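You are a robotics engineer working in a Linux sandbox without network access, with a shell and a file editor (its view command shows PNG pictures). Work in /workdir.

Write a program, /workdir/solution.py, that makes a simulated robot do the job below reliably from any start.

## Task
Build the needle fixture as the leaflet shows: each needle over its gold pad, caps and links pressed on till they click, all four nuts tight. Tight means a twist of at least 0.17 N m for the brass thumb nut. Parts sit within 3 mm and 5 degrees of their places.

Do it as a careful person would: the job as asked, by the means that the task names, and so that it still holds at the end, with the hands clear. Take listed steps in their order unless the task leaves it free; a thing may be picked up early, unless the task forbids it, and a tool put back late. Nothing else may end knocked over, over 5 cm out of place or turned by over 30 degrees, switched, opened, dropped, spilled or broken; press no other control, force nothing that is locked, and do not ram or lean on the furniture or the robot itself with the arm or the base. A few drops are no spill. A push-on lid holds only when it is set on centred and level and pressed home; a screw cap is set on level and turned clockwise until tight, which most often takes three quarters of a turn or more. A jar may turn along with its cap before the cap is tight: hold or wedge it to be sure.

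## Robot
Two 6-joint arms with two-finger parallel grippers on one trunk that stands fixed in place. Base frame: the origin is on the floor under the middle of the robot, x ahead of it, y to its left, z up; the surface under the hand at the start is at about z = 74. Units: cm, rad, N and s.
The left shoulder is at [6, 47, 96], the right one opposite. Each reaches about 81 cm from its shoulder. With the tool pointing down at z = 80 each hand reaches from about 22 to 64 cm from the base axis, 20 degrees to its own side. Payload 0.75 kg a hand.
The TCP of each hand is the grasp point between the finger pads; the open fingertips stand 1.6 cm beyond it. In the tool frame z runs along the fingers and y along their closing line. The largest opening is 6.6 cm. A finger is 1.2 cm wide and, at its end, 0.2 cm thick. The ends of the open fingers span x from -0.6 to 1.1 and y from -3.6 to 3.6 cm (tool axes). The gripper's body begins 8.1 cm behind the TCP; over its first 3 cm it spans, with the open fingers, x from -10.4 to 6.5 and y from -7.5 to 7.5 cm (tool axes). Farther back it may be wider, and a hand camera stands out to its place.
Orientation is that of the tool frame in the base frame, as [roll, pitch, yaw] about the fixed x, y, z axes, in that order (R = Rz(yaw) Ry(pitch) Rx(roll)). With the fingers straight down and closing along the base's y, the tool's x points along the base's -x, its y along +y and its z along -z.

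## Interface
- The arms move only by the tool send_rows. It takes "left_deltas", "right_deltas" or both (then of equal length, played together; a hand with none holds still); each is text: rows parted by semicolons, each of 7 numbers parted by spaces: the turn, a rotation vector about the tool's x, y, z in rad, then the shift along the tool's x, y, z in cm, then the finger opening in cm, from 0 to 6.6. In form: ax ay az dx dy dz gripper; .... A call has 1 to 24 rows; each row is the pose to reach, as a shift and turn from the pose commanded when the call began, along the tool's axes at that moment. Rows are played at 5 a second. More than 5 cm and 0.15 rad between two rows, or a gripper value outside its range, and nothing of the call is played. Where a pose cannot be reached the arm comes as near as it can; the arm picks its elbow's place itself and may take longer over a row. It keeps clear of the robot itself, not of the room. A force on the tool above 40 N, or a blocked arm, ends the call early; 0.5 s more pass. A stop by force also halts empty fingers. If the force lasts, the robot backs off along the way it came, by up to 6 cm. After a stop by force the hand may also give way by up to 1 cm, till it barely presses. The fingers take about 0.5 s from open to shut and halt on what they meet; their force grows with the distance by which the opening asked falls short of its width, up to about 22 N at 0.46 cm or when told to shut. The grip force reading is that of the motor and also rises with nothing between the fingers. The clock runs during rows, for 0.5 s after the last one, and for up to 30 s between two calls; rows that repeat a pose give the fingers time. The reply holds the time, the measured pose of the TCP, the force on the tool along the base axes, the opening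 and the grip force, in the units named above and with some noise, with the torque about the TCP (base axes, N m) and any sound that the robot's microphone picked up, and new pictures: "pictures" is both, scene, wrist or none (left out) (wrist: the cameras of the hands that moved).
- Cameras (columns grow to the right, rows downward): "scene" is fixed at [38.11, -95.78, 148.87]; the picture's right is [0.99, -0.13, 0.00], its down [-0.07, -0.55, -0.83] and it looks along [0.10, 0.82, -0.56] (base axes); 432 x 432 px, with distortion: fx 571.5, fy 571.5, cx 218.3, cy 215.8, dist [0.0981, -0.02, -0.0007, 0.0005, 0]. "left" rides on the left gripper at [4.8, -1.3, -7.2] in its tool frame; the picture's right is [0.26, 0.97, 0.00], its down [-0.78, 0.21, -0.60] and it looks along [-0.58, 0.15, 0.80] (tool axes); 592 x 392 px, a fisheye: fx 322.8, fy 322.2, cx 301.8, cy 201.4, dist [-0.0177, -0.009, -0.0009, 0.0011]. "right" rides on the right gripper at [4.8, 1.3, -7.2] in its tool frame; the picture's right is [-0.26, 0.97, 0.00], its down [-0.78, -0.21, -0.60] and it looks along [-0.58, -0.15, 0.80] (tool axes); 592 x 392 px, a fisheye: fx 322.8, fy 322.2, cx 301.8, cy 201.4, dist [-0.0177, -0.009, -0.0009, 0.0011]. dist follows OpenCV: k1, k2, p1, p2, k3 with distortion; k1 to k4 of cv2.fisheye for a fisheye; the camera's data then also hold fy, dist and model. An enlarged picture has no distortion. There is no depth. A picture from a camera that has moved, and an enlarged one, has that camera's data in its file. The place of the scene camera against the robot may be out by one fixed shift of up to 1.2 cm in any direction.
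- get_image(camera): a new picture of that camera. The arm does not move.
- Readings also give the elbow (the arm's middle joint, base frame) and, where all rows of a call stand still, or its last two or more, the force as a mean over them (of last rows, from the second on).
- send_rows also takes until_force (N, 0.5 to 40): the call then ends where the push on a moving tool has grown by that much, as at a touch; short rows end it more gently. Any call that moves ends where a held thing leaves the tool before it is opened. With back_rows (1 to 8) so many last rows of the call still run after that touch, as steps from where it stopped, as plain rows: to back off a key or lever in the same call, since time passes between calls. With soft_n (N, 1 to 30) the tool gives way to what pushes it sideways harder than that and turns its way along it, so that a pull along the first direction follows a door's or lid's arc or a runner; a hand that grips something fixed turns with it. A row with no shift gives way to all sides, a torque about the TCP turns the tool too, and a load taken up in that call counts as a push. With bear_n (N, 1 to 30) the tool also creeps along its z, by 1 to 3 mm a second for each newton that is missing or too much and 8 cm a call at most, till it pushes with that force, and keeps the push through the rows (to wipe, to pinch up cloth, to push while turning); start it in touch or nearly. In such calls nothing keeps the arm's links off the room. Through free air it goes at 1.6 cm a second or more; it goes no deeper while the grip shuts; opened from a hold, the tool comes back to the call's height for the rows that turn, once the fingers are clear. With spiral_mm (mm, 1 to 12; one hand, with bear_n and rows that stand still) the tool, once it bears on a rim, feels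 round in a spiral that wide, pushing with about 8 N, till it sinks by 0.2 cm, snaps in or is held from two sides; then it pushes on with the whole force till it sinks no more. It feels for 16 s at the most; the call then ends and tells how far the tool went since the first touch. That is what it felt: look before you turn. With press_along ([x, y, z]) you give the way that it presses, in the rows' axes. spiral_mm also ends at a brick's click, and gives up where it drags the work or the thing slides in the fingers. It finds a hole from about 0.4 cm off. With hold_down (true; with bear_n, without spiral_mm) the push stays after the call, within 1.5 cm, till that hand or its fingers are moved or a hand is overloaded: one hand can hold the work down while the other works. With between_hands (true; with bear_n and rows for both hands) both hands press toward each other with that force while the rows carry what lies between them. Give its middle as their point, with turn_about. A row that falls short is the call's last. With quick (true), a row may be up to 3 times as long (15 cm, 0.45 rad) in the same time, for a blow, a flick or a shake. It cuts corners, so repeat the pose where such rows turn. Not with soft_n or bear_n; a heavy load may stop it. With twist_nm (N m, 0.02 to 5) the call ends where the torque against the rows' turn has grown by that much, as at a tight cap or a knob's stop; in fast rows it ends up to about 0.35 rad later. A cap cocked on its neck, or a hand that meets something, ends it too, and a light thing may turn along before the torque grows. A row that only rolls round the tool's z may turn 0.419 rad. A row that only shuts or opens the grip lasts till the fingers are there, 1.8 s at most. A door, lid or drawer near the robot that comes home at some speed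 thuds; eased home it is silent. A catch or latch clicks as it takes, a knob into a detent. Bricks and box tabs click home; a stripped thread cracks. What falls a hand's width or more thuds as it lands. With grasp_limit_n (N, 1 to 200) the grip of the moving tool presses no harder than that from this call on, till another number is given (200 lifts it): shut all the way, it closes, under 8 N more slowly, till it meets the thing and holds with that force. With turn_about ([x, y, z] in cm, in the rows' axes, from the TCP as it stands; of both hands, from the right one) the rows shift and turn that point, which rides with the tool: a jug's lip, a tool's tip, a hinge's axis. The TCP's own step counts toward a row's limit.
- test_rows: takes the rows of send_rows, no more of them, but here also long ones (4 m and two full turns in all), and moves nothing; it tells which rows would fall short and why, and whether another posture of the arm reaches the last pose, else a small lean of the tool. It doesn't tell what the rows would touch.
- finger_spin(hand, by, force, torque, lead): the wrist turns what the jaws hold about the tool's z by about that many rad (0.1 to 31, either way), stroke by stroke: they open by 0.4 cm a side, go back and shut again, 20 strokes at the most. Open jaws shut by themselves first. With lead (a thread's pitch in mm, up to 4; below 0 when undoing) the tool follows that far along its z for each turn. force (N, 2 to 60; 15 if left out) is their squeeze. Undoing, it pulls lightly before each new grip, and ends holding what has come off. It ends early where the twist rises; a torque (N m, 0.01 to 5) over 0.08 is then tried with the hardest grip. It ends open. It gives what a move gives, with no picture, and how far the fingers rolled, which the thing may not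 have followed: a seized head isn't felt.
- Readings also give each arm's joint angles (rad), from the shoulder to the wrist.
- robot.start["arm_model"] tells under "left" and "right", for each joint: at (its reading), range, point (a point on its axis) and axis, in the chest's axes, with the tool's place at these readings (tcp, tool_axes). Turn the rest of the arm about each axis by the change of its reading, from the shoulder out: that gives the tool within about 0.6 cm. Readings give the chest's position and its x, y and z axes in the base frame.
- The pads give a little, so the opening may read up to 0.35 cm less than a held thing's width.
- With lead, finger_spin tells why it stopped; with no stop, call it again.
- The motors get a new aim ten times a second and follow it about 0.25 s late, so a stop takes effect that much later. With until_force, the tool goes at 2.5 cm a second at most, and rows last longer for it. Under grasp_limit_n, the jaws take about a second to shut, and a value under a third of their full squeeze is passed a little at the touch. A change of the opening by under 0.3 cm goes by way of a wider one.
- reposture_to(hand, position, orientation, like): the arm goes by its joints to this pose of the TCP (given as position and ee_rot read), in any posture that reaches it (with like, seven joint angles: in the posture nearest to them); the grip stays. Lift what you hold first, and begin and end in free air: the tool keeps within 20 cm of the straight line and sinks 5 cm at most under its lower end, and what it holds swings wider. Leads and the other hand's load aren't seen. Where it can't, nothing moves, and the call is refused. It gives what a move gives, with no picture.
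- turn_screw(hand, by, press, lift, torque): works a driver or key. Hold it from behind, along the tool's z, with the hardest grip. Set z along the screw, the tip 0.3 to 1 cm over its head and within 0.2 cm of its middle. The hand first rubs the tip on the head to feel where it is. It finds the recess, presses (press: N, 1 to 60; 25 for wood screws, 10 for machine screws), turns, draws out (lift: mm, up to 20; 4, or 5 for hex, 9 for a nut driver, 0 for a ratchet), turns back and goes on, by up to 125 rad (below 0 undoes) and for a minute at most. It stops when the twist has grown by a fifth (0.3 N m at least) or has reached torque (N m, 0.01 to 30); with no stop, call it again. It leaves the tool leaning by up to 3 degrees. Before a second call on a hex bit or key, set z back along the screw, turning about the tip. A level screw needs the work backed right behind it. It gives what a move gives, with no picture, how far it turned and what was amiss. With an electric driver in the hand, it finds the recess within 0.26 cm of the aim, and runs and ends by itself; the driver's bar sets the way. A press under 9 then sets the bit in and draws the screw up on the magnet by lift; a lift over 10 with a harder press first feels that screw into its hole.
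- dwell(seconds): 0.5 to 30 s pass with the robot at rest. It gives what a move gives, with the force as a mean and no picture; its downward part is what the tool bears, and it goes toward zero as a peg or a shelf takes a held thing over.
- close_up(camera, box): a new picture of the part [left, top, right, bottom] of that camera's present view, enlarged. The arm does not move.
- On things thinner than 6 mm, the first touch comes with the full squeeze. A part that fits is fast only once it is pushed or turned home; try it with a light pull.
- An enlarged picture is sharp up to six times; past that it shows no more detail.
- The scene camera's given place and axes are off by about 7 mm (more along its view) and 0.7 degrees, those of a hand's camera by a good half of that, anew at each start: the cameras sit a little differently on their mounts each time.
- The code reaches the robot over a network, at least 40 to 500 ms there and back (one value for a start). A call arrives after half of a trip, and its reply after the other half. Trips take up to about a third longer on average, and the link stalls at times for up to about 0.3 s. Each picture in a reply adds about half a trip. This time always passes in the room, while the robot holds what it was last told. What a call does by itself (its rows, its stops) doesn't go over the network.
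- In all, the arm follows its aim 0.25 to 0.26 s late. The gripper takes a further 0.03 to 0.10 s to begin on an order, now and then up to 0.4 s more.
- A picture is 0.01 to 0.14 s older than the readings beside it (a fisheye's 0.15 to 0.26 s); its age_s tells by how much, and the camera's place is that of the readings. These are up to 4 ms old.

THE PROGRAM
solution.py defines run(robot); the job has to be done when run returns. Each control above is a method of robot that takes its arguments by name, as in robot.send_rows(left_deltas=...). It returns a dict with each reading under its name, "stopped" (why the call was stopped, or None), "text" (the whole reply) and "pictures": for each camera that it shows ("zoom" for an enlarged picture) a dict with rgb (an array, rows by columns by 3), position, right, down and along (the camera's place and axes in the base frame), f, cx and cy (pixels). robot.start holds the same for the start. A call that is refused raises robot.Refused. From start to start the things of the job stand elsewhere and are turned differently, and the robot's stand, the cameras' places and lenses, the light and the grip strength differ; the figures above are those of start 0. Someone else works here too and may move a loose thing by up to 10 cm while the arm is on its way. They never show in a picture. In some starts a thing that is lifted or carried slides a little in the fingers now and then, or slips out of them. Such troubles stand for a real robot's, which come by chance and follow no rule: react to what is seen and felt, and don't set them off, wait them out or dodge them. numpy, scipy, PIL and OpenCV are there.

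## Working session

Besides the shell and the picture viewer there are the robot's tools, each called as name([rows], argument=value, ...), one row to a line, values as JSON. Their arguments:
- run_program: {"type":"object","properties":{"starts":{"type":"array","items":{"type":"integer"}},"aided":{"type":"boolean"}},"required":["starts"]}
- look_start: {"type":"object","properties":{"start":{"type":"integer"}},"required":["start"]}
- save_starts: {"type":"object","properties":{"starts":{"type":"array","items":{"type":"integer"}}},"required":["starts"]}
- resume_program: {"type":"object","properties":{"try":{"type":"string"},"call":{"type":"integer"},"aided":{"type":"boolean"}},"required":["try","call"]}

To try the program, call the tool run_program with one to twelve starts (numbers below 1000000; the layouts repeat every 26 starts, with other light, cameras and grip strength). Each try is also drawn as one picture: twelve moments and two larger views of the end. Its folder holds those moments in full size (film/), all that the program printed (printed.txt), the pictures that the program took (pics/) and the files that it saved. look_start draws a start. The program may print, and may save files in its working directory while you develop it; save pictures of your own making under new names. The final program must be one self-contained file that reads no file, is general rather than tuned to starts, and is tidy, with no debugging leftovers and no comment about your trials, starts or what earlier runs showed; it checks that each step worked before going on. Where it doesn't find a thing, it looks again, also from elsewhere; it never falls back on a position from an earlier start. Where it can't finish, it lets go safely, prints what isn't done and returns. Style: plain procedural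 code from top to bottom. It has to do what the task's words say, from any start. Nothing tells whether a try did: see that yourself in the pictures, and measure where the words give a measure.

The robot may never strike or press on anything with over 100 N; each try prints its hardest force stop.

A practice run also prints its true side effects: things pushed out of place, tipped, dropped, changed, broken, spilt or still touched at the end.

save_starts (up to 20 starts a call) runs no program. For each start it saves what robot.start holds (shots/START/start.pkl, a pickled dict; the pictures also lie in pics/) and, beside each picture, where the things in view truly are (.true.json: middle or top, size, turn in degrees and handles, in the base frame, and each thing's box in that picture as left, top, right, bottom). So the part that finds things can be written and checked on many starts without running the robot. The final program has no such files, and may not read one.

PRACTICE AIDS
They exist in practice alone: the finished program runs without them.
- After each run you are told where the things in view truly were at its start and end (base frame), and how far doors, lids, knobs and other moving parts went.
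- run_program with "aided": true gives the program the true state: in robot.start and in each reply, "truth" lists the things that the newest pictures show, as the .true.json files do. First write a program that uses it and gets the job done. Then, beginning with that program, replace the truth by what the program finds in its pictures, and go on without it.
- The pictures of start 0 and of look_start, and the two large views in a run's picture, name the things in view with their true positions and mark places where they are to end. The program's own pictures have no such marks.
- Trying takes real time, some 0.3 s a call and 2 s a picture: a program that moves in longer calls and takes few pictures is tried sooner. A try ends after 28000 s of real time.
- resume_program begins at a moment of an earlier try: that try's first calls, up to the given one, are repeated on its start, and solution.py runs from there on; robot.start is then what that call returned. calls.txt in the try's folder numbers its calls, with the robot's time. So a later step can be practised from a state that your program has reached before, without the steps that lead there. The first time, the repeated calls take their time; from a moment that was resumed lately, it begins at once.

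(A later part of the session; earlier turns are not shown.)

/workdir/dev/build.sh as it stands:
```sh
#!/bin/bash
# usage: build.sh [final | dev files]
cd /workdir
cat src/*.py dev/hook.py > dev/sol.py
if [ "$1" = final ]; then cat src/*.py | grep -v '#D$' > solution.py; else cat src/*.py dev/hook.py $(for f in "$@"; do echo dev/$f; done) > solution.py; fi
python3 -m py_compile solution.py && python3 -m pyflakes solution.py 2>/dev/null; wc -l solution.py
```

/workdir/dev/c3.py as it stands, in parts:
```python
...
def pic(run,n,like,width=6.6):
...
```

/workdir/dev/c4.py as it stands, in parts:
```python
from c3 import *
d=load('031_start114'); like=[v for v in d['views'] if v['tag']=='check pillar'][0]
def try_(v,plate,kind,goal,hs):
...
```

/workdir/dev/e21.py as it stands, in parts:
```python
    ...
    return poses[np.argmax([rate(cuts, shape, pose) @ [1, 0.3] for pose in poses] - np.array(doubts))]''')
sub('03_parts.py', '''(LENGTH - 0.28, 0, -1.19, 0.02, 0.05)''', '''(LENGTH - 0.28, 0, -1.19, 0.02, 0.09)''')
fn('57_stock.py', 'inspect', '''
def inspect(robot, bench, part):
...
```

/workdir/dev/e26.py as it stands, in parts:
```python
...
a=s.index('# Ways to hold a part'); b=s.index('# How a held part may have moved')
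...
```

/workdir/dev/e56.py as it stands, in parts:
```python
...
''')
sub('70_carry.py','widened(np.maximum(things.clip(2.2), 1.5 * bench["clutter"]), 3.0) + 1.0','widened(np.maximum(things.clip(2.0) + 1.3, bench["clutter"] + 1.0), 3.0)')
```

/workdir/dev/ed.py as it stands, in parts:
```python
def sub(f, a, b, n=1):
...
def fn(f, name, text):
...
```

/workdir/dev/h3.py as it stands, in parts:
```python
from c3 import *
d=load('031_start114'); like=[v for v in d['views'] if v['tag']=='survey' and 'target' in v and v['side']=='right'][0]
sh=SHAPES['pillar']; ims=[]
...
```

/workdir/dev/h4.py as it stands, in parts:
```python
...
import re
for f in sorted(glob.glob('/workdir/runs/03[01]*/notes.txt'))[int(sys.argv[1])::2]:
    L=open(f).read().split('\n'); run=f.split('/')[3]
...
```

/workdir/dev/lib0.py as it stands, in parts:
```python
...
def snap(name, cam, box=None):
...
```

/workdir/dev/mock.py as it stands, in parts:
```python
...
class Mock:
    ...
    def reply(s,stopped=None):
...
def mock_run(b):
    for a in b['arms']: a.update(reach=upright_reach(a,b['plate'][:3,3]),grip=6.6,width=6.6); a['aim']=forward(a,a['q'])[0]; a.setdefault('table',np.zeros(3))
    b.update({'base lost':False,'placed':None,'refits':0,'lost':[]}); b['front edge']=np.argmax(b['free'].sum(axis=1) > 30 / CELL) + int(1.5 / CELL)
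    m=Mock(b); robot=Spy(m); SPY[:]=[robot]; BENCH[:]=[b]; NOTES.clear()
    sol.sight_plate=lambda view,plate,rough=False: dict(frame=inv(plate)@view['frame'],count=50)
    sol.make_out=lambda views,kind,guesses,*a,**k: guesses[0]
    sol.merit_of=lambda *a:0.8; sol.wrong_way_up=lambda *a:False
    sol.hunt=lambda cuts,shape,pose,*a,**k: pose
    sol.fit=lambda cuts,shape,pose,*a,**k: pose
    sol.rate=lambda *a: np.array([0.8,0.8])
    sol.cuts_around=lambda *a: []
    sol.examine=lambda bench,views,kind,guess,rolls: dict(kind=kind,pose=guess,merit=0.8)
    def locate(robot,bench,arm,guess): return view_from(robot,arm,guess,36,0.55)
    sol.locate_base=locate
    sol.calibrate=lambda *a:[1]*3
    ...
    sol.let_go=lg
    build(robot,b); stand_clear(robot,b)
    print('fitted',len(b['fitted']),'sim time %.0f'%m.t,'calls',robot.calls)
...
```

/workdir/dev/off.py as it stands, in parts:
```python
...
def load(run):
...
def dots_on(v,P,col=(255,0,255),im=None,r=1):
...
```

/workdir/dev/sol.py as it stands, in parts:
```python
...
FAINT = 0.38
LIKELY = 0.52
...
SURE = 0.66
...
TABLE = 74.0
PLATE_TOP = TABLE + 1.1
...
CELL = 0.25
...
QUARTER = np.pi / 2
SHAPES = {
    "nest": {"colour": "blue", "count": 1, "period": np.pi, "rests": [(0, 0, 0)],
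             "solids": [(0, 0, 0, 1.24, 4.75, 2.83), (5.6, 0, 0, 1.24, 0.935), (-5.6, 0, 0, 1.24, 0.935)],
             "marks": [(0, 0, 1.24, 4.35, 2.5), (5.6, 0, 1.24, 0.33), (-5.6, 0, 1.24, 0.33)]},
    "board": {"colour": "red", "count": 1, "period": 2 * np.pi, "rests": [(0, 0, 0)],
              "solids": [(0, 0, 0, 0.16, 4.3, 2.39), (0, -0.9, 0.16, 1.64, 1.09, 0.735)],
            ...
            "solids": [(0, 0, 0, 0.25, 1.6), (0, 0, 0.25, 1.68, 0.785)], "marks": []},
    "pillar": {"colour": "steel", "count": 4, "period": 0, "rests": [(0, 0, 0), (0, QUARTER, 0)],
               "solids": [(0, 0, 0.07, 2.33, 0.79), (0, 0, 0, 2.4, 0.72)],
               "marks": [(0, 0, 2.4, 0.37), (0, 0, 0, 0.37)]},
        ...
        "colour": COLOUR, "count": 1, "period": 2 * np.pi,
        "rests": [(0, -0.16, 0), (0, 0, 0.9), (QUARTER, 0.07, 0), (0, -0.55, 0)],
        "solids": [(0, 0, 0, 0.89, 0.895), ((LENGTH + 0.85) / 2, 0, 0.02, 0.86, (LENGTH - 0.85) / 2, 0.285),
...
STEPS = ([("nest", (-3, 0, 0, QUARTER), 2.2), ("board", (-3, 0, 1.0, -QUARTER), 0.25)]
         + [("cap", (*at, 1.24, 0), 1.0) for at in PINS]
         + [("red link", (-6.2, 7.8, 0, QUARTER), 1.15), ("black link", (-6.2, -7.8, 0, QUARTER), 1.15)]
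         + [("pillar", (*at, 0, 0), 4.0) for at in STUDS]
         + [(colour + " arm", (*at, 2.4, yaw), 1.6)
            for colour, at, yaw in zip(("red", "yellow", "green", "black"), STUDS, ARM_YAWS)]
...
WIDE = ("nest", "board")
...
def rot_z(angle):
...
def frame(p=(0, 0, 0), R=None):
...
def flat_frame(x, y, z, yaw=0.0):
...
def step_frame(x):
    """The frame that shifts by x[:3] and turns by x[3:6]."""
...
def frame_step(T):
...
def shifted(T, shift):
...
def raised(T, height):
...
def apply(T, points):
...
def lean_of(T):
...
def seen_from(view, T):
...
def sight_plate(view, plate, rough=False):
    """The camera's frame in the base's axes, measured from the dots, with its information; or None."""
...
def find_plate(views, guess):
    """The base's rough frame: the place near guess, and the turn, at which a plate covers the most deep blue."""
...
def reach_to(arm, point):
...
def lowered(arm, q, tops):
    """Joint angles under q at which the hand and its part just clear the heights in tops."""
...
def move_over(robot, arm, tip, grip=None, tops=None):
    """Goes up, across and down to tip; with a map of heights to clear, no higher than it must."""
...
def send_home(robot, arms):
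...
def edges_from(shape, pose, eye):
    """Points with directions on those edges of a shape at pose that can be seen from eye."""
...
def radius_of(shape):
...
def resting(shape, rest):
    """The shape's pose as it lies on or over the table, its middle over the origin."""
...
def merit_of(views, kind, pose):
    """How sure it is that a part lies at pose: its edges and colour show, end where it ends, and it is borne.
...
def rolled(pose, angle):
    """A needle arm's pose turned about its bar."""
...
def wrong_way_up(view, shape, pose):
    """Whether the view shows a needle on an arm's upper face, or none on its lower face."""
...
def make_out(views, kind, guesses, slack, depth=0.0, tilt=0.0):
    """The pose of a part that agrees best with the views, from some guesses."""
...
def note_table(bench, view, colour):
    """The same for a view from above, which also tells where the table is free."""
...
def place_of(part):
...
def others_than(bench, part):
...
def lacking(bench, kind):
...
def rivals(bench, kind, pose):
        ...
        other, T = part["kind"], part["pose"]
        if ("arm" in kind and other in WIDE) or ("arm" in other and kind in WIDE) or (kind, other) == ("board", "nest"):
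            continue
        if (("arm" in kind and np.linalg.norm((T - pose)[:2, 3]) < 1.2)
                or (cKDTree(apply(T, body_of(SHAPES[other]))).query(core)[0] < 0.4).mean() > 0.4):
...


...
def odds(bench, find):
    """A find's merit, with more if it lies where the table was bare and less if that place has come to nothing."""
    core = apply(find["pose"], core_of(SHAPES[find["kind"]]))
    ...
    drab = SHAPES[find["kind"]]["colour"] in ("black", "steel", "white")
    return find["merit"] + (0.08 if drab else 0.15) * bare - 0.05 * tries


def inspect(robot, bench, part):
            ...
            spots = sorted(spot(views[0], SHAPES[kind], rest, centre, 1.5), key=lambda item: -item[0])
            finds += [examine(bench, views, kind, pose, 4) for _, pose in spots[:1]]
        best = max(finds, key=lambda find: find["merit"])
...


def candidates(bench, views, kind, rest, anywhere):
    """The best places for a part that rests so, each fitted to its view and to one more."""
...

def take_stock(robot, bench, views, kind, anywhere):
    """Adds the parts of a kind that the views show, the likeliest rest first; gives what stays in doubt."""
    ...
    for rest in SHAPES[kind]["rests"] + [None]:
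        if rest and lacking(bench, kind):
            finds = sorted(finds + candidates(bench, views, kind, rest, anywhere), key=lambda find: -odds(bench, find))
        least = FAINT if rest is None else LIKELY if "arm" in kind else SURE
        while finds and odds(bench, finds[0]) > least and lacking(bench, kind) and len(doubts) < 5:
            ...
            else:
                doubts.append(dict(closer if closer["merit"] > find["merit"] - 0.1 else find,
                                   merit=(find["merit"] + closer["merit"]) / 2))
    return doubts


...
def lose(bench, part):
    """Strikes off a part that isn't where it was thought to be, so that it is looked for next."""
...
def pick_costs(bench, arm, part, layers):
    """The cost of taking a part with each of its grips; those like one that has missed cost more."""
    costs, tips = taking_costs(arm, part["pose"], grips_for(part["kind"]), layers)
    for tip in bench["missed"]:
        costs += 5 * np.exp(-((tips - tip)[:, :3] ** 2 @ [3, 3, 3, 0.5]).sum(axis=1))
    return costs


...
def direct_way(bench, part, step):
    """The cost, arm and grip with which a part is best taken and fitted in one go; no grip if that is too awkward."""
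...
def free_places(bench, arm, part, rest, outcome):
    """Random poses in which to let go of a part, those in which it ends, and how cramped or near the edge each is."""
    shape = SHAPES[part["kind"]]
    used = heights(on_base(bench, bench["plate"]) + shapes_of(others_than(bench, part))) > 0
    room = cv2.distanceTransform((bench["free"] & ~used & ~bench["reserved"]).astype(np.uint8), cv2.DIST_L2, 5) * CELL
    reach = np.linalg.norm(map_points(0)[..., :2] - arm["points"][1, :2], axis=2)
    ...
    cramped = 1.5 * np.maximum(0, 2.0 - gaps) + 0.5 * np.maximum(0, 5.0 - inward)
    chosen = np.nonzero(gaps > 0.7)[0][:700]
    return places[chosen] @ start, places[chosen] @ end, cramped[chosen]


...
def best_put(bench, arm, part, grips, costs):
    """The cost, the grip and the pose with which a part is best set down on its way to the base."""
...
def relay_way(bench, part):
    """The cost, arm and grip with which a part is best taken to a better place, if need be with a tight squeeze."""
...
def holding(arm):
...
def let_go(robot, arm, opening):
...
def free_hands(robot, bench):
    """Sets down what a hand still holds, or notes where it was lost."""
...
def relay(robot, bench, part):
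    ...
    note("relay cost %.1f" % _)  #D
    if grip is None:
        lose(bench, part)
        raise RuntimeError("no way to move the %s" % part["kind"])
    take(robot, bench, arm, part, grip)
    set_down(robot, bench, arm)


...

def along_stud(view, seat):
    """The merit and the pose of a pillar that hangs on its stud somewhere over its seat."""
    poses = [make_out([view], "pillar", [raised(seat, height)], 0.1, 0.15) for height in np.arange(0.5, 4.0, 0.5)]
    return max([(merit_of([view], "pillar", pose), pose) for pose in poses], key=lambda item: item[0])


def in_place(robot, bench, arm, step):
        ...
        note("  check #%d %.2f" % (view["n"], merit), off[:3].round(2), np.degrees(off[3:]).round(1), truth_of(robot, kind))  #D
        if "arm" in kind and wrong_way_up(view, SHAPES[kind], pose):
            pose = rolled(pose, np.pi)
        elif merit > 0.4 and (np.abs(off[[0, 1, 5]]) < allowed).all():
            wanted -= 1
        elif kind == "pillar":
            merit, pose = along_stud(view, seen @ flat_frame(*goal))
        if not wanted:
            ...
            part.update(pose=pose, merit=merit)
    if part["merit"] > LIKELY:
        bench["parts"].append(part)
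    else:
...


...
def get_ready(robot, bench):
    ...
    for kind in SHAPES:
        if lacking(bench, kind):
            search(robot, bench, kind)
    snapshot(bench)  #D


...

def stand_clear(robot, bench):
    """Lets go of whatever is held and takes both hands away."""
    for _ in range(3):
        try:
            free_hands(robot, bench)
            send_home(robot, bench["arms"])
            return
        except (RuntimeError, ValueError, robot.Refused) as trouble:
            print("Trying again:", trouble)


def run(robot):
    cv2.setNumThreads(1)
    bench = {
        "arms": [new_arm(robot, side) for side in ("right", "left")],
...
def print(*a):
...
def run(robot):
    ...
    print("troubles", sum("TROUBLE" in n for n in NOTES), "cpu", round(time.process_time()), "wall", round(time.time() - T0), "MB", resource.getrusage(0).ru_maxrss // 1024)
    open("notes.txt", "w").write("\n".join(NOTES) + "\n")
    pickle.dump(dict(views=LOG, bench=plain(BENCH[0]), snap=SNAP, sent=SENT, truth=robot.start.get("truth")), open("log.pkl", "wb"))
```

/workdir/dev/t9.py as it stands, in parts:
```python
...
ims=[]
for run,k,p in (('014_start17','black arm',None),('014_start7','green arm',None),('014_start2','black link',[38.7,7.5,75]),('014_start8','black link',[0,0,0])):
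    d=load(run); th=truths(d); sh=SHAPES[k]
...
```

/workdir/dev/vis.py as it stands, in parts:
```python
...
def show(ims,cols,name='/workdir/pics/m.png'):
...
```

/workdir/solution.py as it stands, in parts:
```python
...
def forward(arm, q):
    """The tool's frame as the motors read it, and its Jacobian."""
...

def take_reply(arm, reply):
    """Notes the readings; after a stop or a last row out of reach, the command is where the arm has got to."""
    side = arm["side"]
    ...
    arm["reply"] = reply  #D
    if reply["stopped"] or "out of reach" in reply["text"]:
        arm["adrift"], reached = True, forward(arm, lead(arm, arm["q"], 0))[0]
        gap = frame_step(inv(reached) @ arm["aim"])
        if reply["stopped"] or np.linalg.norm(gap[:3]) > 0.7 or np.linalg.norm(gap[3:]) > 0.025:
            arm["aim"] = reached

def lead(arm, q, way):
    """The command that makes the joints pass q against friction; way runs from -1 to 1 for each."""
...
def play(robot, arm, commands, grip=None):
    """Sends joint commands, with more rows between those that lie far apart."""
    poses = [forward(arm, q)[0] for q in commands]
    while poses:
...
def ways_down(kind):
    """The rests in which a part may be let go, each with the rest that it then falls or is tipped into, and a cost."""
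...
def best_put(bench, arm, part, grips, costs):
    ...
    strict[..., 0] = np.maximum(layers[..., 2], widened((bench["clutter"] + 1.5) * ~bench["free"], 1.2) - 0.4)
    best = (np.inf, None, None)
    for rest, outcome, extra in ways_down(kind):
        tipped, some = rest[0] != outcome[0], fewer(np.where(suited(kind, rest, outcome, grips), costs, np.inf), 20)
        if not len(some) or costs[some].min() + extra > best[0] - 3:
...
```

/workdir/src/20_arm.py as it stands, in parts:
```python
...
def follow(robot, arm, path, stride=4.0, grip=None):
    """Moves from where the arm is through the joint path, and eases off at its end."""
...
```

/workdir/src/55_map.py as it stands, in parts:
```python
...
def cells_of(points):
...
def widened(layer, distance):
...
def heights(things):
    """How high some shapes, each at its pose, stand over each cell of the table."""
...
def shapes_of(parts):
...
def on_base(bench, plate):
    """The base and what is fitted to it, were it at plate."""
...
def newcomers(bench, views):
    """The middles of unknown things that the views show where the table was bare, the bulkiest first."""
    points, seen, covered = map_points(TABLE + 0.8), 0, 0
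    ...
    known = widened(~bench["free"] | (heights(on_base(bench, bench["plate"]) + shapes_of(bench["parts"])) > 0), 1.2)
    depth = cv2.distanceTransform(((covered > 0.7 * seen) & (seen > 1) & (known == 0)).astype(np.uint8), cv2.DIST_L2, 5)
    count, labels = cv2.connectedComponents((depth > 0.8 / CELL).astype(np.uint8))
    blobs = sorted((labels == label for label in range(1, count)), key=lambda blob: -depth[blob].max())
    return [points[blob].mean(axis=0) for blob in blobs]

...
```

```bash
cd /workdir/dev; cat > e58.py <<'E'
from ed import *
sub('55_map','''where the table was bare, the bulkiest first."""''','''where the table was bare."""''')
sub('55_map','''    blobs = sorted((labels == label for label in range(1, count)), key=lambda blob: -depth[blob].max())
    return [points[blob].mean(axis=0) for blob in blobs]''','''    return [points[labels == label].mean(axis=0) for label in range(1, count)]''')
sub('55_map','''    depth = cv2.distanceTransform(((covered > 0.7 * seen) & (seen > 1) & (known == 0)).astype(np.uint8), cv2.DIST_L2, 5)
    count, labels = cv2.connectedComponents((depth > 0.8 / CELL).astype(np.uint8))''',
'''    fresh = ((covered > 0.7 * seen) & (seen > 1) & (known == 0)).astype(np.uint8)
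    count, labels = cv2.connectedComponents((cv2.distanceTransform(fresh, cv2.DIST_L2, 5) > 0.8 / CELL).view(np.uint8))''')
sub('03_parts','''"period": 0, "rests": [(0, 0, 0), (0, QUARTER, 0)],
               "solids": [(0, 0, 0.07''','''"period": 0, "rests": [(0, 0, 0), (0, QUARTER, 0), (0, 1.25, 0)],
               "solids": [(0, 0, 0.07''')
sub('03_parts','''(QUARTER, 0.07, 0), (0, -0.55, 0)],''','''(QUARTER, 0.07, 0), (0, -0.55, 0), (0, 0, 4.0)],''')
sub('57_stock','''        if ("arm" in kind and other in WIDE) or ("arm" in other and kind in WIDE) or (kind, other) == ("board", "nest"):
            continue
''','''        bearer = other in WIDE or (other == "pillar" and "goal" in part)
        if ("arm" in kind and bearer) or ("arm" in other and kind in WIDE) or (kind, other) == ("board", "nest"):
            continue
''')
sub('57_stock','''    """A find's merit, with more if it lies where the table was bare and less if that place has come to nothing."""''',
'''    """A find's merit; more where the table was bare, less beyond reach or at a place that has come to nothing."""''')
sub('57_stock','''    return find["merit"] + (0.08 if drab else 0.15) * bare - 0.05 * tries''',
'''    beyond = max(0.0, min(reach_to(arm, place_of(find)) for arm in bench["arms"]) - 70)
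    return find["merit"] + (0.08 if drab else 0.15) * bare - 0.05 * tries - 0.03 * beyond''')
sub('57_stock','''for _, pose in spots[:1]]''','''for _, pose in spots[:3]]''')
sub('57_stock','''def take_stock(robot, bench, views, kind, anywhere):''','''def suspects(bench, views, kind):
    """Parts of a lost kind supposed where something new lies, the nearest to where it was last seen."""
    if "arm" in kind or kind not in bench["last seen"]:
        return []
    places = sorted(newcomers(bench, views), key=lambda place: np.linalg.norm(place - bench["last seen"][kind]))
    lying = resting(SHAPES[kind], SHAPES[kind]["rests"][:2][-1])
    return [{"kind": kind, "pose": shifted(lying, place * [1, 1, 0]), "merit": LIKELY, "weakest": 0.0}
            for place in places[:2]]


def take_stock(robot, bench, views, kind, anywhere):''')
sub('57_stock','''        if rest and lacking(bench, kind):
            finds = sorted(finds + candidates(bench, views, kind, rest, anywhere), key=lambda find: -odds(bench, find))
''','''        if lacking(bench, kind):
            finds += candidates(bench, views, kind, rest, anywhere) if rest else suspects(bench, views, kind)
            finds.sort(key=lambda find: -odds(bench, find))
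''')
sub('57_stock','''            else:
                doubts.append(dict(closer if closer["merit"] > find["merit"] - 0.1 else find,
                                   merit=(find["merit"] + closer["merit"]) / 2))''','''            elif find["weakest"] or closer["merit"] > FAINT - 0.1:
                better = closer if closer["merit"] > find["merit"] - 0.1 or not find["weakest"] else find
                doubts.append(dict(better, merit=(find["merit"] + closer["merit"]) / 2))''')
sub('70_carry','''    if grip is None:
        lose(bench, part)
''','''    if grip is None:
        bench["tried"] += [(part["kind"], place_of(part))] * (1 if part.get("merit", 1.0) > SURE + 0.1 else 3)
        lose(bench, part)
''')
# grips after a miss
sub('60_plan','''    """The cost of taking a part with each of its grips; those like one that has missed cost more."""''',
'''    """The cost of taking a part with each of its grips; those near or like one that has missed cost more."""''')
sub('60_plan','''        costs += 5 * np.exp(-((tips - tip)[:, :3] ** 2 @ [3, 3, 3, 0.5]).sum(axis=1))
''','''        apart = ((tips - tip)[:, :3] ** 2).sum(axis=1)
        costs += 5 * np.exp(-apart @ [3, 3, 3, 0.5]) + 8 * ("arm" in part["kind"]) * np.exp(-0.6 * apart[:, 3])
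''')
# room for a falling arm
sub('60_plan','''    chosen = np.nonzero(gaps > 0.7)[0][:700]
''','''    if rest[1] < -1:
        cramped += 2.5 * np.maximum(0, 2 * radius_of(shape) - 1.5 - room[cells_of((places @ start)[:, :3, 3])])
    chosen = np.nonzero(gaps > 0.7)[0][:700]
''')
sub('60_plan','''    """Random poses in which to let go of a part, those in which it ends, and how cramped or near the edge each is."""''',
'''    """Random poses in which to let go of a part, those in which it ends, and how cramped or near the edge each is.

    An arm that is let go on end may fall any way, so it wants room all round.
    """''')
# an arm that hangs on its stud
fn('75_fit','along_stud','''def along_stud(view, step, seen):
    """The merit and the pose of a pillar or an arm that hangs on its stud, too high or turned aside."""
    kind, goal, entry = step
    turns, lowest, tilt = (np.arange(-6, 7) * 0.15, 0.0, 0.03) if "arm" in kind else ([0.0], 0.5, 0.0)
    poses = [make_out([view], kind, [seen @ flat_frame(*goal) @ flat_frame(0, 0, height, turn)], 0.1, 0.15, tilt)
             for height in np.arange(lowest, entry, 0.5) for turn in turns]
    stud = apply(seen, goal[:3])
    return max([(merit_of([view], kind, pose) - 0.2 * np.linalg.norm(pose[:2, 3] - stud[:2]), pose) for pose in poses],
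               key=lambda item: item[0])
''')
sub('75_fit','''        if "arm" in kind and wrong_way_up(view, SHAPES[kind], pose):
            pose = rolled(pose, np.pi)''','''        if "arm" in kind and merit > 0.4 and wrong_way_up(view, SHAPES[kind], pose):
            pose = rolled(pose, np.pi)''')
sub('75_fit','''        elif kind == "pillar":
            merit, pose = along_stud(view, seen @ flat_frame(*goal))''','''        elif kind == "pillar" or "arm" in kind:
            merit, pose = along_stud(view, step, seen)''')
# letting go at the end
fn('70_carry','carry','''def tops_of(bench):
    return np.maximum(heights(on_base(bench, bench["plate"]) + shapes_of(bench["parts"])) + 0.3, bench["clutter"])


def carry(robot, bench, arm, tip):
    """Takes the held part to tip; a round one is kept low, since it rolls away after a long fall."""
    tops = widened(tops_of(bench).clip(2.3) + 1.0, 3.0)
    move_over(robot, arm, tip, None, None if SHAPES[arm["held"]["kind"]]["period"] else tops)
''')
fn('90_run','stand_clear','''def stand_clear(robot, bench):
    """Lets go of whatever is held, at last just over what lies under the hand, and takes both hands away."""
    for attempt in range(5):
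        try:
            for arm in bench["arms"]:
                if attempt >= 3 and holding(arm):
                    follow(robot, arm, [lowered(arm, arm["q"], widened(tops_of(bench), 1.0))], 1.0)
                    let_go(robot, arm, arm["held"]["grip"]["opening"])
            free_hands(robot, bench)
            send_home(robot, bench["arms"])
            return
        except (RuntimeError, ValueError, robot.Refused) as trouble:
            print("Trying again:", trouble)
''')
E
python3 e58.py; ./build.sh; cat > h5.py <<'E'
from c3 import *
d=load('031_start114'); like=[v for v in d['views'] if v['tag']=='check pillar'][0]
kind='green arm'; step=STEPS[12]; goal=flat_frame(*step[1]); ims=[]
def reg(n):
    v=pic('033_start134',n,like)
    for p in plates:
        s=sight_plate(v,p,True)
        if s is not None: return dict(seen_from(v,P@s['frame']),least=0.5)
v=pic('033_start134',884,like); P=find_plate([v],np.array([43,-14,PLATE_TOP])); print(P)
plates=[shifted(P@frame(R=rot_z(t)),[x,y,0]) for t in (0,.15,-.15) for x in (0,1.5,-1.5) for y in (0,1.5,-1.5)]
best=[]
for n in (872,874,877):
    v=reg(n)
    if v is None: print('no'); continue
    t=time.time(); m,pose=along_stud(v,step,P); print(n,m,frame_step(inv(P@goal)@pose),time.time()-t); best.append((m,pose))
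    ims.append(cv2.resize(dots_on(v,edges_from(SHAPES[kind],pose,v['frame'][:3,3])),(380,380)))
pose=max(best,key=lambda b:b[0])[1]; v=dict(reg(879),least=0.6)
p2=make_out([v],kind,[pose],0.3,0.1,0.02); print(merit_of([v],kind,p2),frame_step(inv(P@goal)@p2),wrong_way_up(v,SHAPES[kind],p2))
b=snap(d,[k for k in sorted(k for k in d['snap'] if k!='ready') if len(snap(d,k)['fitted'])==12][0])
b['parts']=[p for p in b['parts'] if p['kind']!=kind]
part=dict(kind=kind,pose=b['plate']@inv(P)@pose); b['parts'].append(part); r=direct_way(b,part,step); print('direct',r[0],r[2] is not None)
b['parts'].pop(); b['plate']=P
vs=[]
for n in (881,884):
    v=reg(n); v.pop('least'); v['target']=np.r_[apply(P@goal,[3,0,0])[:2],TABLE]; vs.append(v)
for rest in SHAPES[kind]['rests']:
    print(rest,[(round(f['merit'],2),frame_step(inv(P@goal)@f['pose']).round(1)) for f in candidates(b,vs,kind,rest,True)])
show(ims,4)
E
(python3 mock.py 7 > /tmp/mock 2>&1 &); python3 h5.py; sleep 5; tail -5 /tmp/mock
```

```text
2762 solution.py
[[  0.99    0.139   0.     44.   ]
 [ -0.139   0.99    0.    -12.5  ]
 [  0.      0.      1.     75.1  ]
 [  0.      0.      0.      1.   ]]
872 0.7586347150515592 [-0.135 -0.111  0.022 -0.008 -0.001  0.326] 3.3402349948883057
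874 0.4865263543375244 [-0.314 -0.17   0.008 -0.006 -0.009  0.334] 3.4173669815063477
877 0.6695566266773605 [-0.008  0.065  0.468 -0.007 -0.005  0.254] 3.278172016143799
0.7095657398909909 [-0.169 -0.038  0.031 -0.011 -0.003  0.373] True
direct 3.3073441630318676 True
(0, -0.16, 0) [(np.float64(0.83), array([ 0.1, -0. ,  0.3, -0. , -0.2,  0.3]))]
(0, 0, 0.9) [(np.float64(0.83), array([ 0.1, -0. ,  0.3, -0. , -0.2,  0.3]))]
(1.5707963267948966, 0.07, 0) [(np.float64(-0.0), array([ 4.1, -0.6, -3.1,  0.5, -2.4, -1.8])), (np.float64(0.32), array([-1.3, -0. , -1.3,  1.5,  0.2,  0.3])), (np.float64(0.18), array([ 0.4,  1. ,  1.7,  1.5,  0.6, -0.7])), (np.float64(0.02), array([11.4, -2.6, -1. ,  1.1,  1.5,  1.3]))]
(0, -0.55, 0) [(np.float64(0.83), array([ 0.1, -0. ,  0.3, -0. , -0.2,  0.3]))]
(0, 0, 4.0) [(np.float64(0.83), array([ 0.1, -0. ,  0.3, -0. , -0.2,  0.3]))]
```

```bash
cd /workdir/dev; cat > e59.py <<'E'
from ed import *
sub('03_parts',''', (0, -0.55, 0), (0, 0, 4.0)],''',''', (0, -0.55, 0)],''')
fn('75_fit','along_stud','''def along_stud(view, seat):
    """The merit and the pose of a pillar that hangs on its stud somewhere over its seat."""
    poses = [make_out([view], "pillar", [raised(seat, height)], 0.1, 0.15) for height in np.arange(0.5, 4.0, 0.5)]
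    return max([(merit_of([view], "pillar", pose), pose) for pose in poses], key=lambda item: item[0])
''')
sub('75_fit','''        if "arm" in kind and merit > 0.4 and wrong_way_up(view, SHAPES[kind], pose):
            pose = rolled(pose, np.pi)
        elif merit > 0.4 and (np.abs(off[[0, 1, 5]]) < allowed).all():
            wanted -= 1
        elif kind == "pillar" or "arm" in kind:
            merit, pose = along_stud(view, step, seen)''','''        upended = "arm" in kind and wrong_way_up(view, SHAPES[kind], pose)
        if merit > 0.4 and (np.abs(off[[0, 1, 5]]) < allowed).all() and not upended:
            wanted -= 1
        elif kind == "pillar":
            merit, pose = along_stud(view, seen @ flat_frame(*goal))''')
sub('75_fit','''    if part["merit"] > LIKELY:
        bench["parts"].append(part)''','''    if part["merit"] > LIKELY and "arm" not in kind:
        bench["parts"].append(part)''')
E
python3 e59.py; cat /tmp/mock | tail -3; ./build.sh; cat > h6.py <<'E'
from c3 import *
import sol
# grip after one miss in the rack
d=load('031_start116'); 
for c in (530,540,546):
    b=snap(d,c); part=[p for p in b['parts'] if p['kind']=='red arm']
    if part:
        r=relay_way(b,part[0]); print(c,len(b['missed']),round(r[0],1),r[1]['side'],r[2]['touch'],r[2]['cost'],r[2]['opening'])
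# arm on its stud, pitched
d=load('031_start114'); kind='green arm'; step=STEPS[12]
b=snap(d,[k for k in sorted(k for k in d['snap'] if k!='ready') if len(snap(d,k)['fitted'])==12][0])
b['parts']=[p for p in b['parts'] if p['kind']!=kind]
part=dict(kind=kind,pose=b['plate']@flat_frame(*step[1])@step_frame(np.array([0.1,0,0.3,0,-0.2,0.3]))); b['parts'].append(part); r=direct_way(b,part,step); print('direct',r[0],r[2] is not None)
# first put in the crowded layouts
for run in ('031_start112','026_start60'):
    d=load(run); b=snap(d,sorted(k for k in d['snap'] if k!='ready')[0]); part=[p for p in b['parts'] if p['kind']=='yellow arm'][0]
    for _ in range(3):
        cost,arm,grip=relay_way(b,part); c,g,pose=best_put(b,arm,part,np.array([grip]),np.zeros(1))
        used = heights(on_base(b, b["plate"]) + shapes_of(others_than(b, part))) > 0
        room = cv2.distanceTransform((b["free"] & ~used).astype(np.uint8), cv2.DIST_L2, 5) * CELL
        print(run,round(cost,1),arm['side'],round(c,1),pose[:3,3].round(1),round(np.degrees(lean_of(pose))),room[cells_of(pose[:3,3])])
E
python3 h6.py
```

```text
   search green arm
fitted 18 sim time 1367 calls 564
cpu 30
2756 solution.py
530 0 5.6 left [0.   0.   0.55] 0.0 3.39
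540 1 16.7 left [4.5  0.   0.44] 12.0 2.3200000000000003
direct 3.4061216362457953 True
031_start112 59.3 left 53.5 [50.3 24.4 74.9] 90 3.5
031_start112 59.4 left 53.5 [51.1 24.3 74.9] 90 3.5
031_start112 59.5 left 53.8 [59.4 22.8 74.9] 90 2.0
026_start60 59.2 left 53.8 [49.8 23.8 74.9] 90 3.0
026_start60 59.2 left 53.6 [49.3 24.4 74.9] 90 3.25
026_start60 59.2 left 53.6 [51.6 24.4 74.9] 90 3.5
```

```bash
cd /workdir/dev; cat > h7.py <<'E'
from g3 import *
import sol
# search with only the newcomer cue, inspected on the logged close views
for run,c,kind in (('030_start83',301,'pillar'),('030_start83',340,'pillar'),('031_start116',376,'pillar'),('031_start116',476,'pillar'),('030_start88',348,'pillar'),('030_start25',427,'pillar'),('030_start25',513,'pillar'),('030_start96',240,'pillar'),('030_start25',351,'black link')):
    d=load(run); b=snap(d,c); ks=sorted(k for k in d['snap'] if k!='ready' and k>c); a=snap(d,ks[0])
    new=[p for p in a['parts'] if p['kind']==kind and not any(np.allclose(p['pose'],o['pose']) for o in b['parts'])][0]
    vs=[v for v in d['views'] if c<v['call']<=ks[0] and 'target' in v][:2]; close=[v for v in d['views'] if c<v['call']<=ks[0] and v['tag']=='inspect'][-2:]
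    if len(close)<2: close=vs
    for v in vs: note_table(b,v,[x for x in b['arms'] if x['side']==v['side']][0]['table'])
    b['last seen'][kind]=place_of(new)+[2,2,0]
    import itertools; it=itertools.cycle(close)
    sol.view_from=lambda *a,**k: True; sol.look_at=lambda *a,**k: next(it); sol.call_on=lambda r,b,a:a; sol.candidates=lambda *a: []
    n=len(b['parts']); t=time.time(); doubts=sol.take_stock(None,b,vs,kind,True)
    print(run,c,kind,close is not vs,round(new['merit'],2),[(round(p['merit'],2),(place_of(p)-place_of(new)).round(1),round(abs(p['pose'][:3,2]@new['pose'][:3,2]),2)) for p in b['parts'][n:]],[round(x['merit'],2) for x in doubts],round(time.time()-t,1))
E
python3 h7.py
```

```text
030_start83 301 pillar False 0.81 [(np.float64(0.81), array([-0., -0., -0.]), np.float64(1.0))] [] 0.7
030_start83 340 pillar True 0.53 [(np.float64(0.53), array([-0.,  0.,  0.]), np.float64(1.0))] [] 1.0
031_start116 376 pillar True 0.52 [(np.float64(0.52), array([-0.,  0., -0.]), np.float64(1.0))] [] 1.0
031_start116 476 pillar True 0.58 [(np.float64(0.58), array([-0., -0.,  0.]), np.float64(1.0))] [] 1.1
030_start88 348 pillar False 0.86 [(np.float64(0.85), array([-0., -0., -0.]), np.float64(1.0))] [] 0.7
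030_start25 427 pillar False 0.77 [(np.float64(0.77), array([ 0.,  0., -0.]), np.float64(1.0))] [] 0.7
030_start25 513 pillar True 0.56 [(np.float64(0.55), array([ 0.,  0., -0.]), np.float64(1.0))] [] 1.0
030_start96 240 pillar False 0.85 [(np.float64(0.83), array([ 0.,  0., -0.]), np.float64(1.0))] [] 0.7
030_start25 351 black link True 0.59 [(np.float64(0.57), array([0., 0., 0.]), np.float64(1.0))] [] 1.6
```

```bash
cd /workdir/dev; cat > h8.py <<'E'
from g3 import *
for f in sorted(glob.glob('/workdir/runs/03[01]*/notes.txt'))[int(sys.argv[1])::2]:
    L=open(f).read().split('\n'); run=f.split('/')[3]
    ev=[l for l in L if ' put ' in l and ' arm ' in l and (' lean 74' in l or ' lean 90' in l)]
    if not ev: continue
    d=pickle.load(open(f.replace('notes.txt','log.pkl'),'rb'))
    for l in ev:
        c=int(l.split()[0]); kind=l.split()[3]+' arm'; b=snap(d,c); part=[p for p in b['parts'] if p['kind']==kind]
        if not part: continue
        part=part[0]; cost,arm,grip=relay_way(b,part); c,g,pose=best_put(b,arm,part,np.array([grip]),np.zeros(1))
        used = heights(on_base(b, b["plate"]) + shapes_of(others_than(b, part))) > 0
        room = cv2.distanceTransform((b["free"] & ~used).astype(np.uint8), cv2.DIST_L2, 5) * CELL
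        print(run,l[10:],'| next',STEPS[len(b['fitted'])][0],'| now',round(cost,1),arm['side'],round(c,1),pose[:3,3].round(1),round(np.degrees(lean_of(pose))),round(room[cells_of(pose[:3,3])],1))
E
(python3 h8.py 0 > /tmp/h0 2>&1 & python3 h8.py 1 > /tmp/h1 2>&1; wait); cat /tmp/h0 /tmp/h1 | cut -c1-220
```

```text
030_start20 put yellow arm [36.7  9.2 74.8] lean 74 cost 48.8 | next nest | now 58.9 left 53.6 [44.6  2.9 74.9] 90 3.0
030_start20 put yellow arm [44.9  0.1 74.8] lean 74 cost 23.2 | next yellow arm | now 58.9 right 53.6 [40.7  4.1 74.9] 90 5.2
030_start20 put yellow arm [ 52.7 -15.5  74.8] lean 74 cost 23.1 | next yellow arm | now 52.4 right 29.6 [ 34.5 -26.1  74.8] 74 4.6
030_start79 put black arm [ 45.5 -30.9  74.8] lean 74 cost 24.1 | next cap | now 44.0 left 40.0 [37.5  6.1 74.6] 40 4.5
030_start88 put red arm [48.5 -1.2 74.8] lean 74 cost 26.0 | next red arm | now 42.7 left 27.1 [48.9  1.2 74.8] 74 7.8
030_start88 put black arm [39.9 -1.4 74.8] lean 74 cost 22.6 | next black arm | now 33.5 left 24.7 [41.1  3.3 74.8] 74 7.8
031_start112 put yellow arm [42.9 11.9 74.8] lean 74 cost 51.1 | next nest | now 59.3 left 53.6 [60.4 23.5 74.9] 90 2.8
030_start25 put red arm [48.3 -2.9 74.8] lean 74 cost 23.9 | next red arm | now 49.5 left 34.2 [48.8 -2.4 74.8] 74 4.1
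030_start25 put yellow arm [47.4 -3.2 74.8] lean 74 cost 21.9 | next yellow arm | now 52.4 left 24.5 [53.9  0.6 74.8] 74 7.6
030_start80 put red arm [48.7 -2.5 74.8] lean 74 cost 23.7 | next red arm | now 52.1 right 26.6 [50.7 -1.6 74.8] 74 7.1
030_start80 put green arm [42.1 -2.2 74.8] lean 74 cost 23.0 | next green arm | now 33.4 left 26.9 [48.2 -1.3 74.8] 74 6.3
030_start87 put yellow arm [53.6 14.9 74.8] lean 74 cost 23.4 | next yellow arm | now 32.5 left 23.3 [52.7 13.2 74.8] 74 7.4
030_start96 put yellow arm [42.3  3.6 74.8] lean 74 cost 23.5 | next yellow arm | now 40.5 left 29.9 [46.9  1.9 74.8] 74 5.4
030_start96 put green arm [35.   3.7 74.8] lean 74 cost 23.3 | next green arm | now 36.7 left 25.6 [36.1  5.6 74.8] 74 5.8
031_start106 put black arm [44.1 -1.2 74.8] lean 74 cost 22.4 | next black arm | now 51.3 left 23.8 [48.8  1.5 74.8] 74 8.2
031_start118 put black arm [39.5 -2.  74.9] lean 90 cost 53.4 | next black arm | now 20.6 right 15.4 [54.1 -4.  74.6] 40 3.3
031_start129 put red arm [42.  -1.5 74.8] lean 74 cost 22.9 | next red arm | now 50.3 left 27.1 [47.4  2.5 74.8] 74 8.8
```

```bash
cd /workdir/dev; cat > e60.py <<'E'
from ed import *
sub('60_plan','''    best = (np.inf, None, None)
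    for rest, outcome, extra in ways_down(kind):
''','''    best, due = (np.inf, None, None), STEPS.index(step) == len(bench["fitted"])
    for rest, outcome, extra in ways_down(kind):
        extra += 10 * (due and extra > 20 and "arm" in kind)
''')
E
python3 e60.py; ./build.sh; (python3 mock.py 3 | tail -2 > /tmp/m3 &) ; python3 mock.py 7 | tail -2; sleep 2; cat /tmp/m3; ./build.sh final && python3 lint.py; cp ../solution.py final_035.py; rm -rf /tmp/src_035; cp -r ../src /tmp/src_035
```

```text
2757 solution.py
fitted 18 sim time 1367 calls 564
cpu 31
== 3
2625 solution.py
undefined set()
[' link', 'arm_model', 'chest position', 'axis', 'tcp', 'tool_axes', 'point', 'down', 'along', 'position', '_position', '_ee_rot', '_joint angles', '_grip_width', 'snap', 'click', 'out of reach', ' ', '_deltas', 'none', 'fisheye', 'zoom', 'ij', 'r', 'target', 'the fingers were stopped', 'torque', 'the base is not to be found', 'force']
Traceback (most recent call last):
  File "/workdir/dev/mock.py", line 72, in <module>
    mock_run(pickle.load(open('/workdir/runs/023_start%s/log.pkl'%run,'rb'))['snap']['ready'])
                         ~~~~^^^^^^^^^^^^^^^^^^^^^^^^^^^^^^^^^^^^^^^^^^^^^^
FileNotFoundError: [Errno 2] No such file or directory: '/workdir/runs/023_start3/log.pkl'
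```

```bash
cd /workdir/dev; cat ../runs/034_start0/calls.txt; cat > h9.py <<'E'
from g3 import *
for f in sorted(glob.glob('/workdir/runs/03[01]*/log.pkl')):
    d=pickle.load(open(f,'rb')); rg=d['bench']['arms'][0]['range']
    C=np.array([s['cmd'] for s in d['sent']]); Q=np.array([s['q'] for s in d['sent']])
    over=np.maximum(C-rg[:,1],rg[:,0]-C)
    bad=[(s['call'],s['tag'],int(o.argmax()),round(float(o.max()),3)) for s,o in zip(d['sent'],over) if o.max()>-0.015]
    print(f.split('/')[3],'elbow min %.2f'%C[:,2].min(),'q1 max %.3f'%Q[:,1].max(),'lag %.3f'%np.abs(C-Q)[[not s['stopped'] for s in d['sent']]].max(),len(bad),bad[:5])
print(rg.T)
E
python3 h9.py
```

```text
1 3.8 s send_rows
2 9.0 s send_rows
3 10.6 s send_rows
4 13.8 s send_rows
5 17.0 s send_rows
6 21.7 s send_rows
030_start20 elbow min 0.54 q1 max 1.191 lag 0.050 4 [(809, 'fit nut', 5, 0.478), (859, 'fit nut', 5, 0.477), (921, 'fit nut', 5, 0.477), (985, 'fit nut', 5, 0.48)]
030_start21 elbow min 0.56 q1 max 1.157 lag 0.051 10 [(1008, 'fit nut', 5, 0.479), (1053, 'fit nut', 5, 0.477), (1099, 'fit nut', 5, 0.481), (1111, 'fit nut', 5, 0.459), (1117, 'fit nut', 5, 0.482)]
030_start22 elbow min 0.64 q1 max 1.075 lag 0.042 0 []
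030_start23 elbow min 0.50 q1 max 1.126 lag 0.047 3 [(742, 'fit nut', 5, 0.479), (790, 'fit nut', 5, 0.48), (919, 'fit nut', 5, 0.474)]
030_start24 elbow min 0.32 q1 max 1.191 lag 0.044 4 [(764, 'fit nut', 5, 0.477), (816, 'fit nut', 5, 0.477), (885, 'fit nut', 5, 0.478), (946, 'fit nut', 5, 0.474)]
030_start25 elbow min 0.44 q1 max 1.170 lag 0.047 0 []
030_start79 elbow min 0.54 q1 max 1.191 lag 0.046 0 []
030_start80 elbow min 0.51 q1 max 1.210 lag 0.045 4 [(954, 'fit nut', 5, 0.477), (1006, 'fit nut', 5, 0.478), (1052, 'fit nut', 5, 0.471), (1252, 'fit nut', 5, 0.483)]
030_start83 elbow min 0.50 q1 max 1.159 lag 0.046 0 []
030_start87 elbow min 0.52 q1 max 1.176 lag 0.049 4 [(932, 'fit nut', 5, 0.479), (1000, 'fit nut', 5, 0.479), (1052, 'fit nut', 5, 0.48), (1106, 'fit nut', 5, 0.476)]
030_start88 elbow min 0.57 q1 max 1.224 lag 0.045 5 [(553, 'take yellow arm', 1, -0.004), (807, 'fit nut', 5, 0.476), (869, 'fit nut', 5, 0.476), (926, 'fit nut', 5, 0.479), (989, 'fit nut', 5, 0.478)]
030_start96 elbow min 0.52 q1 max 1.173 lag 0.047 0 []
031_start104 elbow min 0.49 q1 max 1.158 lag 0.055 0 []
031_start106 elbow min 0.53 q1 max 1.214 lag 0.079 5 [(793, 'take black arm', 1, 0.029), (1062, 'fit nut', 5, 0.477), (1112, 'fit nut', 5, 0.481), (1163, 'fit nut', 5, 0.482), (1229, 'fit nut', 5, 0.479)]
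031_start108 elbow min 0.49 q1 max 1.171 lag 0.043 4 [(811, 'fit nut', 5, 0.479), (856, 'fit nut', 5, 0.479), (912, 'fit nut', 5, 0.479), (958, 'fit nut', 5, 0.476)]
031_start110 elbow min 0.39 q1 max 1.194 lag 0.047 2 [(796, 'fit nut', 5, 0.479), (844, 'fit nut', 5, 0.481)]
031_start112 elbow min 0.57 q1 max 1.149 lag 0.044 5 [(871, 'fit nut', 5, 0.475), (919, 'fit nut', 5, 0.475), (972, 'fit nut', 5, 0.479), (1009, 'fit nut', 5, 0.481), (1030, 'fit nut', 5, 0.479)]
031_start114 elbow min 0.52 q1 max 1.159 lag 0.048 4 [(615, 'fit nut', 5, 0.48), (660, 'fit nut', 5, 0.477), (717, 'fit nut', 5, 0.48), (780, 'fit nut', 5, 0.477)]
031_start116 elbow min 0.50 q1 max 1.211 lag 0.053 4 [(798, 'fit nut', 5, 0.477), (852, 'fit nut', 5, 0.476), (900, 'fit nut', 5, 0.478), (906, 'fit nut', 5, 0.472)]
031_start118 elbow min 0.55 q1 max 1.191 lag 0.047 3 [(860, 'fit nut', 5, 0.48), (957, 'fit nut', 5, 0.479), (1009, 'fit nut', 5, 0.467)]
031_start120 elbow min 0.53 q1 max 1.176 lag 0.044 2 [(779, 'fit nut', 5, 0.479), (838, 'fit nut', 5, 0.479)]
031_start122 elbow min 0.52 q1 max 1.175 lag 0.044 5 [(685, 'fit nut', 5, 0.48), (691, 'fit nut', 5, 0.476), (743, 'fit nut', 5, 0.479), (804, 'fit nut', 5, 0.479), (865, 'fit nut', 5, 0.481)]
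031_start126 elbow min 0.56 q1 max 1.097 lag 0.042 3 [(660, 'fit nut', 5, 0.477), (712, 'fit nut', 5, 0.474), (764, 'fit nut', 5, 0.481)]
031_start129 elbow min 0.55 q1 max 1.147 lag 0.046 4 [(739, 'fit nut', 5, 0.469), (787, 'fit nut', 5, 0.48), (837, 'fit nut', 5, 0.479), (887, 'fit nut', 5, 0.478)]
[[-3.054 -1.815  0.035 -3.054 -1.833 -3.054]
 [ 3.054  1.222  3.107  3.054  2.199  3.054]]
```

```bash
cd /workdir/dev; cat > e61.py <<'E'
from ed import *
sub('20_arm','''    if reply["stopped"] or "out of reach" in reply["text"]:
        arm["adrift"], reached = True, forward(arm, lead(arm, arm["q"], 0))[0]
        gap = frame_step(inv(reached) @ arm["aim"])
        if reply["stopped"] or np.linalg.norm(gap[:3]) > 0.7 or np.linalg.norm(gap[3:]) > 0.025:
            arm["aim"] = reached''','''    stopped = reply["stopped"] or ("a row was out of reach" if "out of reach" in reply["text"] else None)
    if stopped:
        arm.update(aim=forward(arm, lead(arm, arm["q"], 0))[0], adrift=True)
    return stopped''')
sub('20_arm','''    """Notes the readings; after a stop or a last row out of reach, the command is where the arm has got to."""''',
'''    """Notes the readings, and gives the reason if the call ended early; the command is then where the arm is."""''')
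sub('20_arm','''    take_reply(arm, reply)
    return reply["stopped"]''','''    return take_reply(arm, reply)''')
sub('20_arm','''    """Sends joint commands, with more rows between those that lie far apart."""
    poses = [forward(arm, q)[0] for q in commands]''','''    """Sends joint commands, kept within the joints' ranges, with more rows between those that lie far apart."""
    low, high = np.maximum(arm["range"][:, 0], [-9, -9, 0.28, -9, -9, -9]), arm["range"][:, 1]
    poses = [forward(arm, np.clip(q, low, high))[0] for q in commands]''')
E
python3 e61.py; ./build.sh; python3 mock.py 7 | tail -2; ./build.sh final && python3 lint.py | head -1; awk 'length>120' ../solution.py; cp ../solution.py final_035.py; rm -rf /tmp/src_035; cp -r ../src /tmp/src_035
```

```text
2756 solution.py
fitted 18 sim time 1367 calls 564
cpu 30
2624 solution.py
undefined set()
```

```bash
cd /workdir/dev; python3 - <<'E'
from ed import *
sub('20_arm','''    low, high = np.maximum(arm["range"][:, 0], [-9, -9, 0.28, -9, -9, -9]), arm["range"][:, 1]''','''    low, high = np.maximum(arm["range"][:, 0] + 0.015, [-9, -9, 0.28, -9, -9, -9]), arm["range"][:, 1] - 0.015''')
E
./build.sh final && python3 lint.py | head -1; awk 'length>120' ../solution.py; python3 -c "import ast;ast.parse(open('../solution.py').read())"; cp ../solution.py final_035.py; rm -rf /tmp/src_035; cp -r ../src /tmp/src_035
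```

```text
2624 solution.py
undefined set()
```

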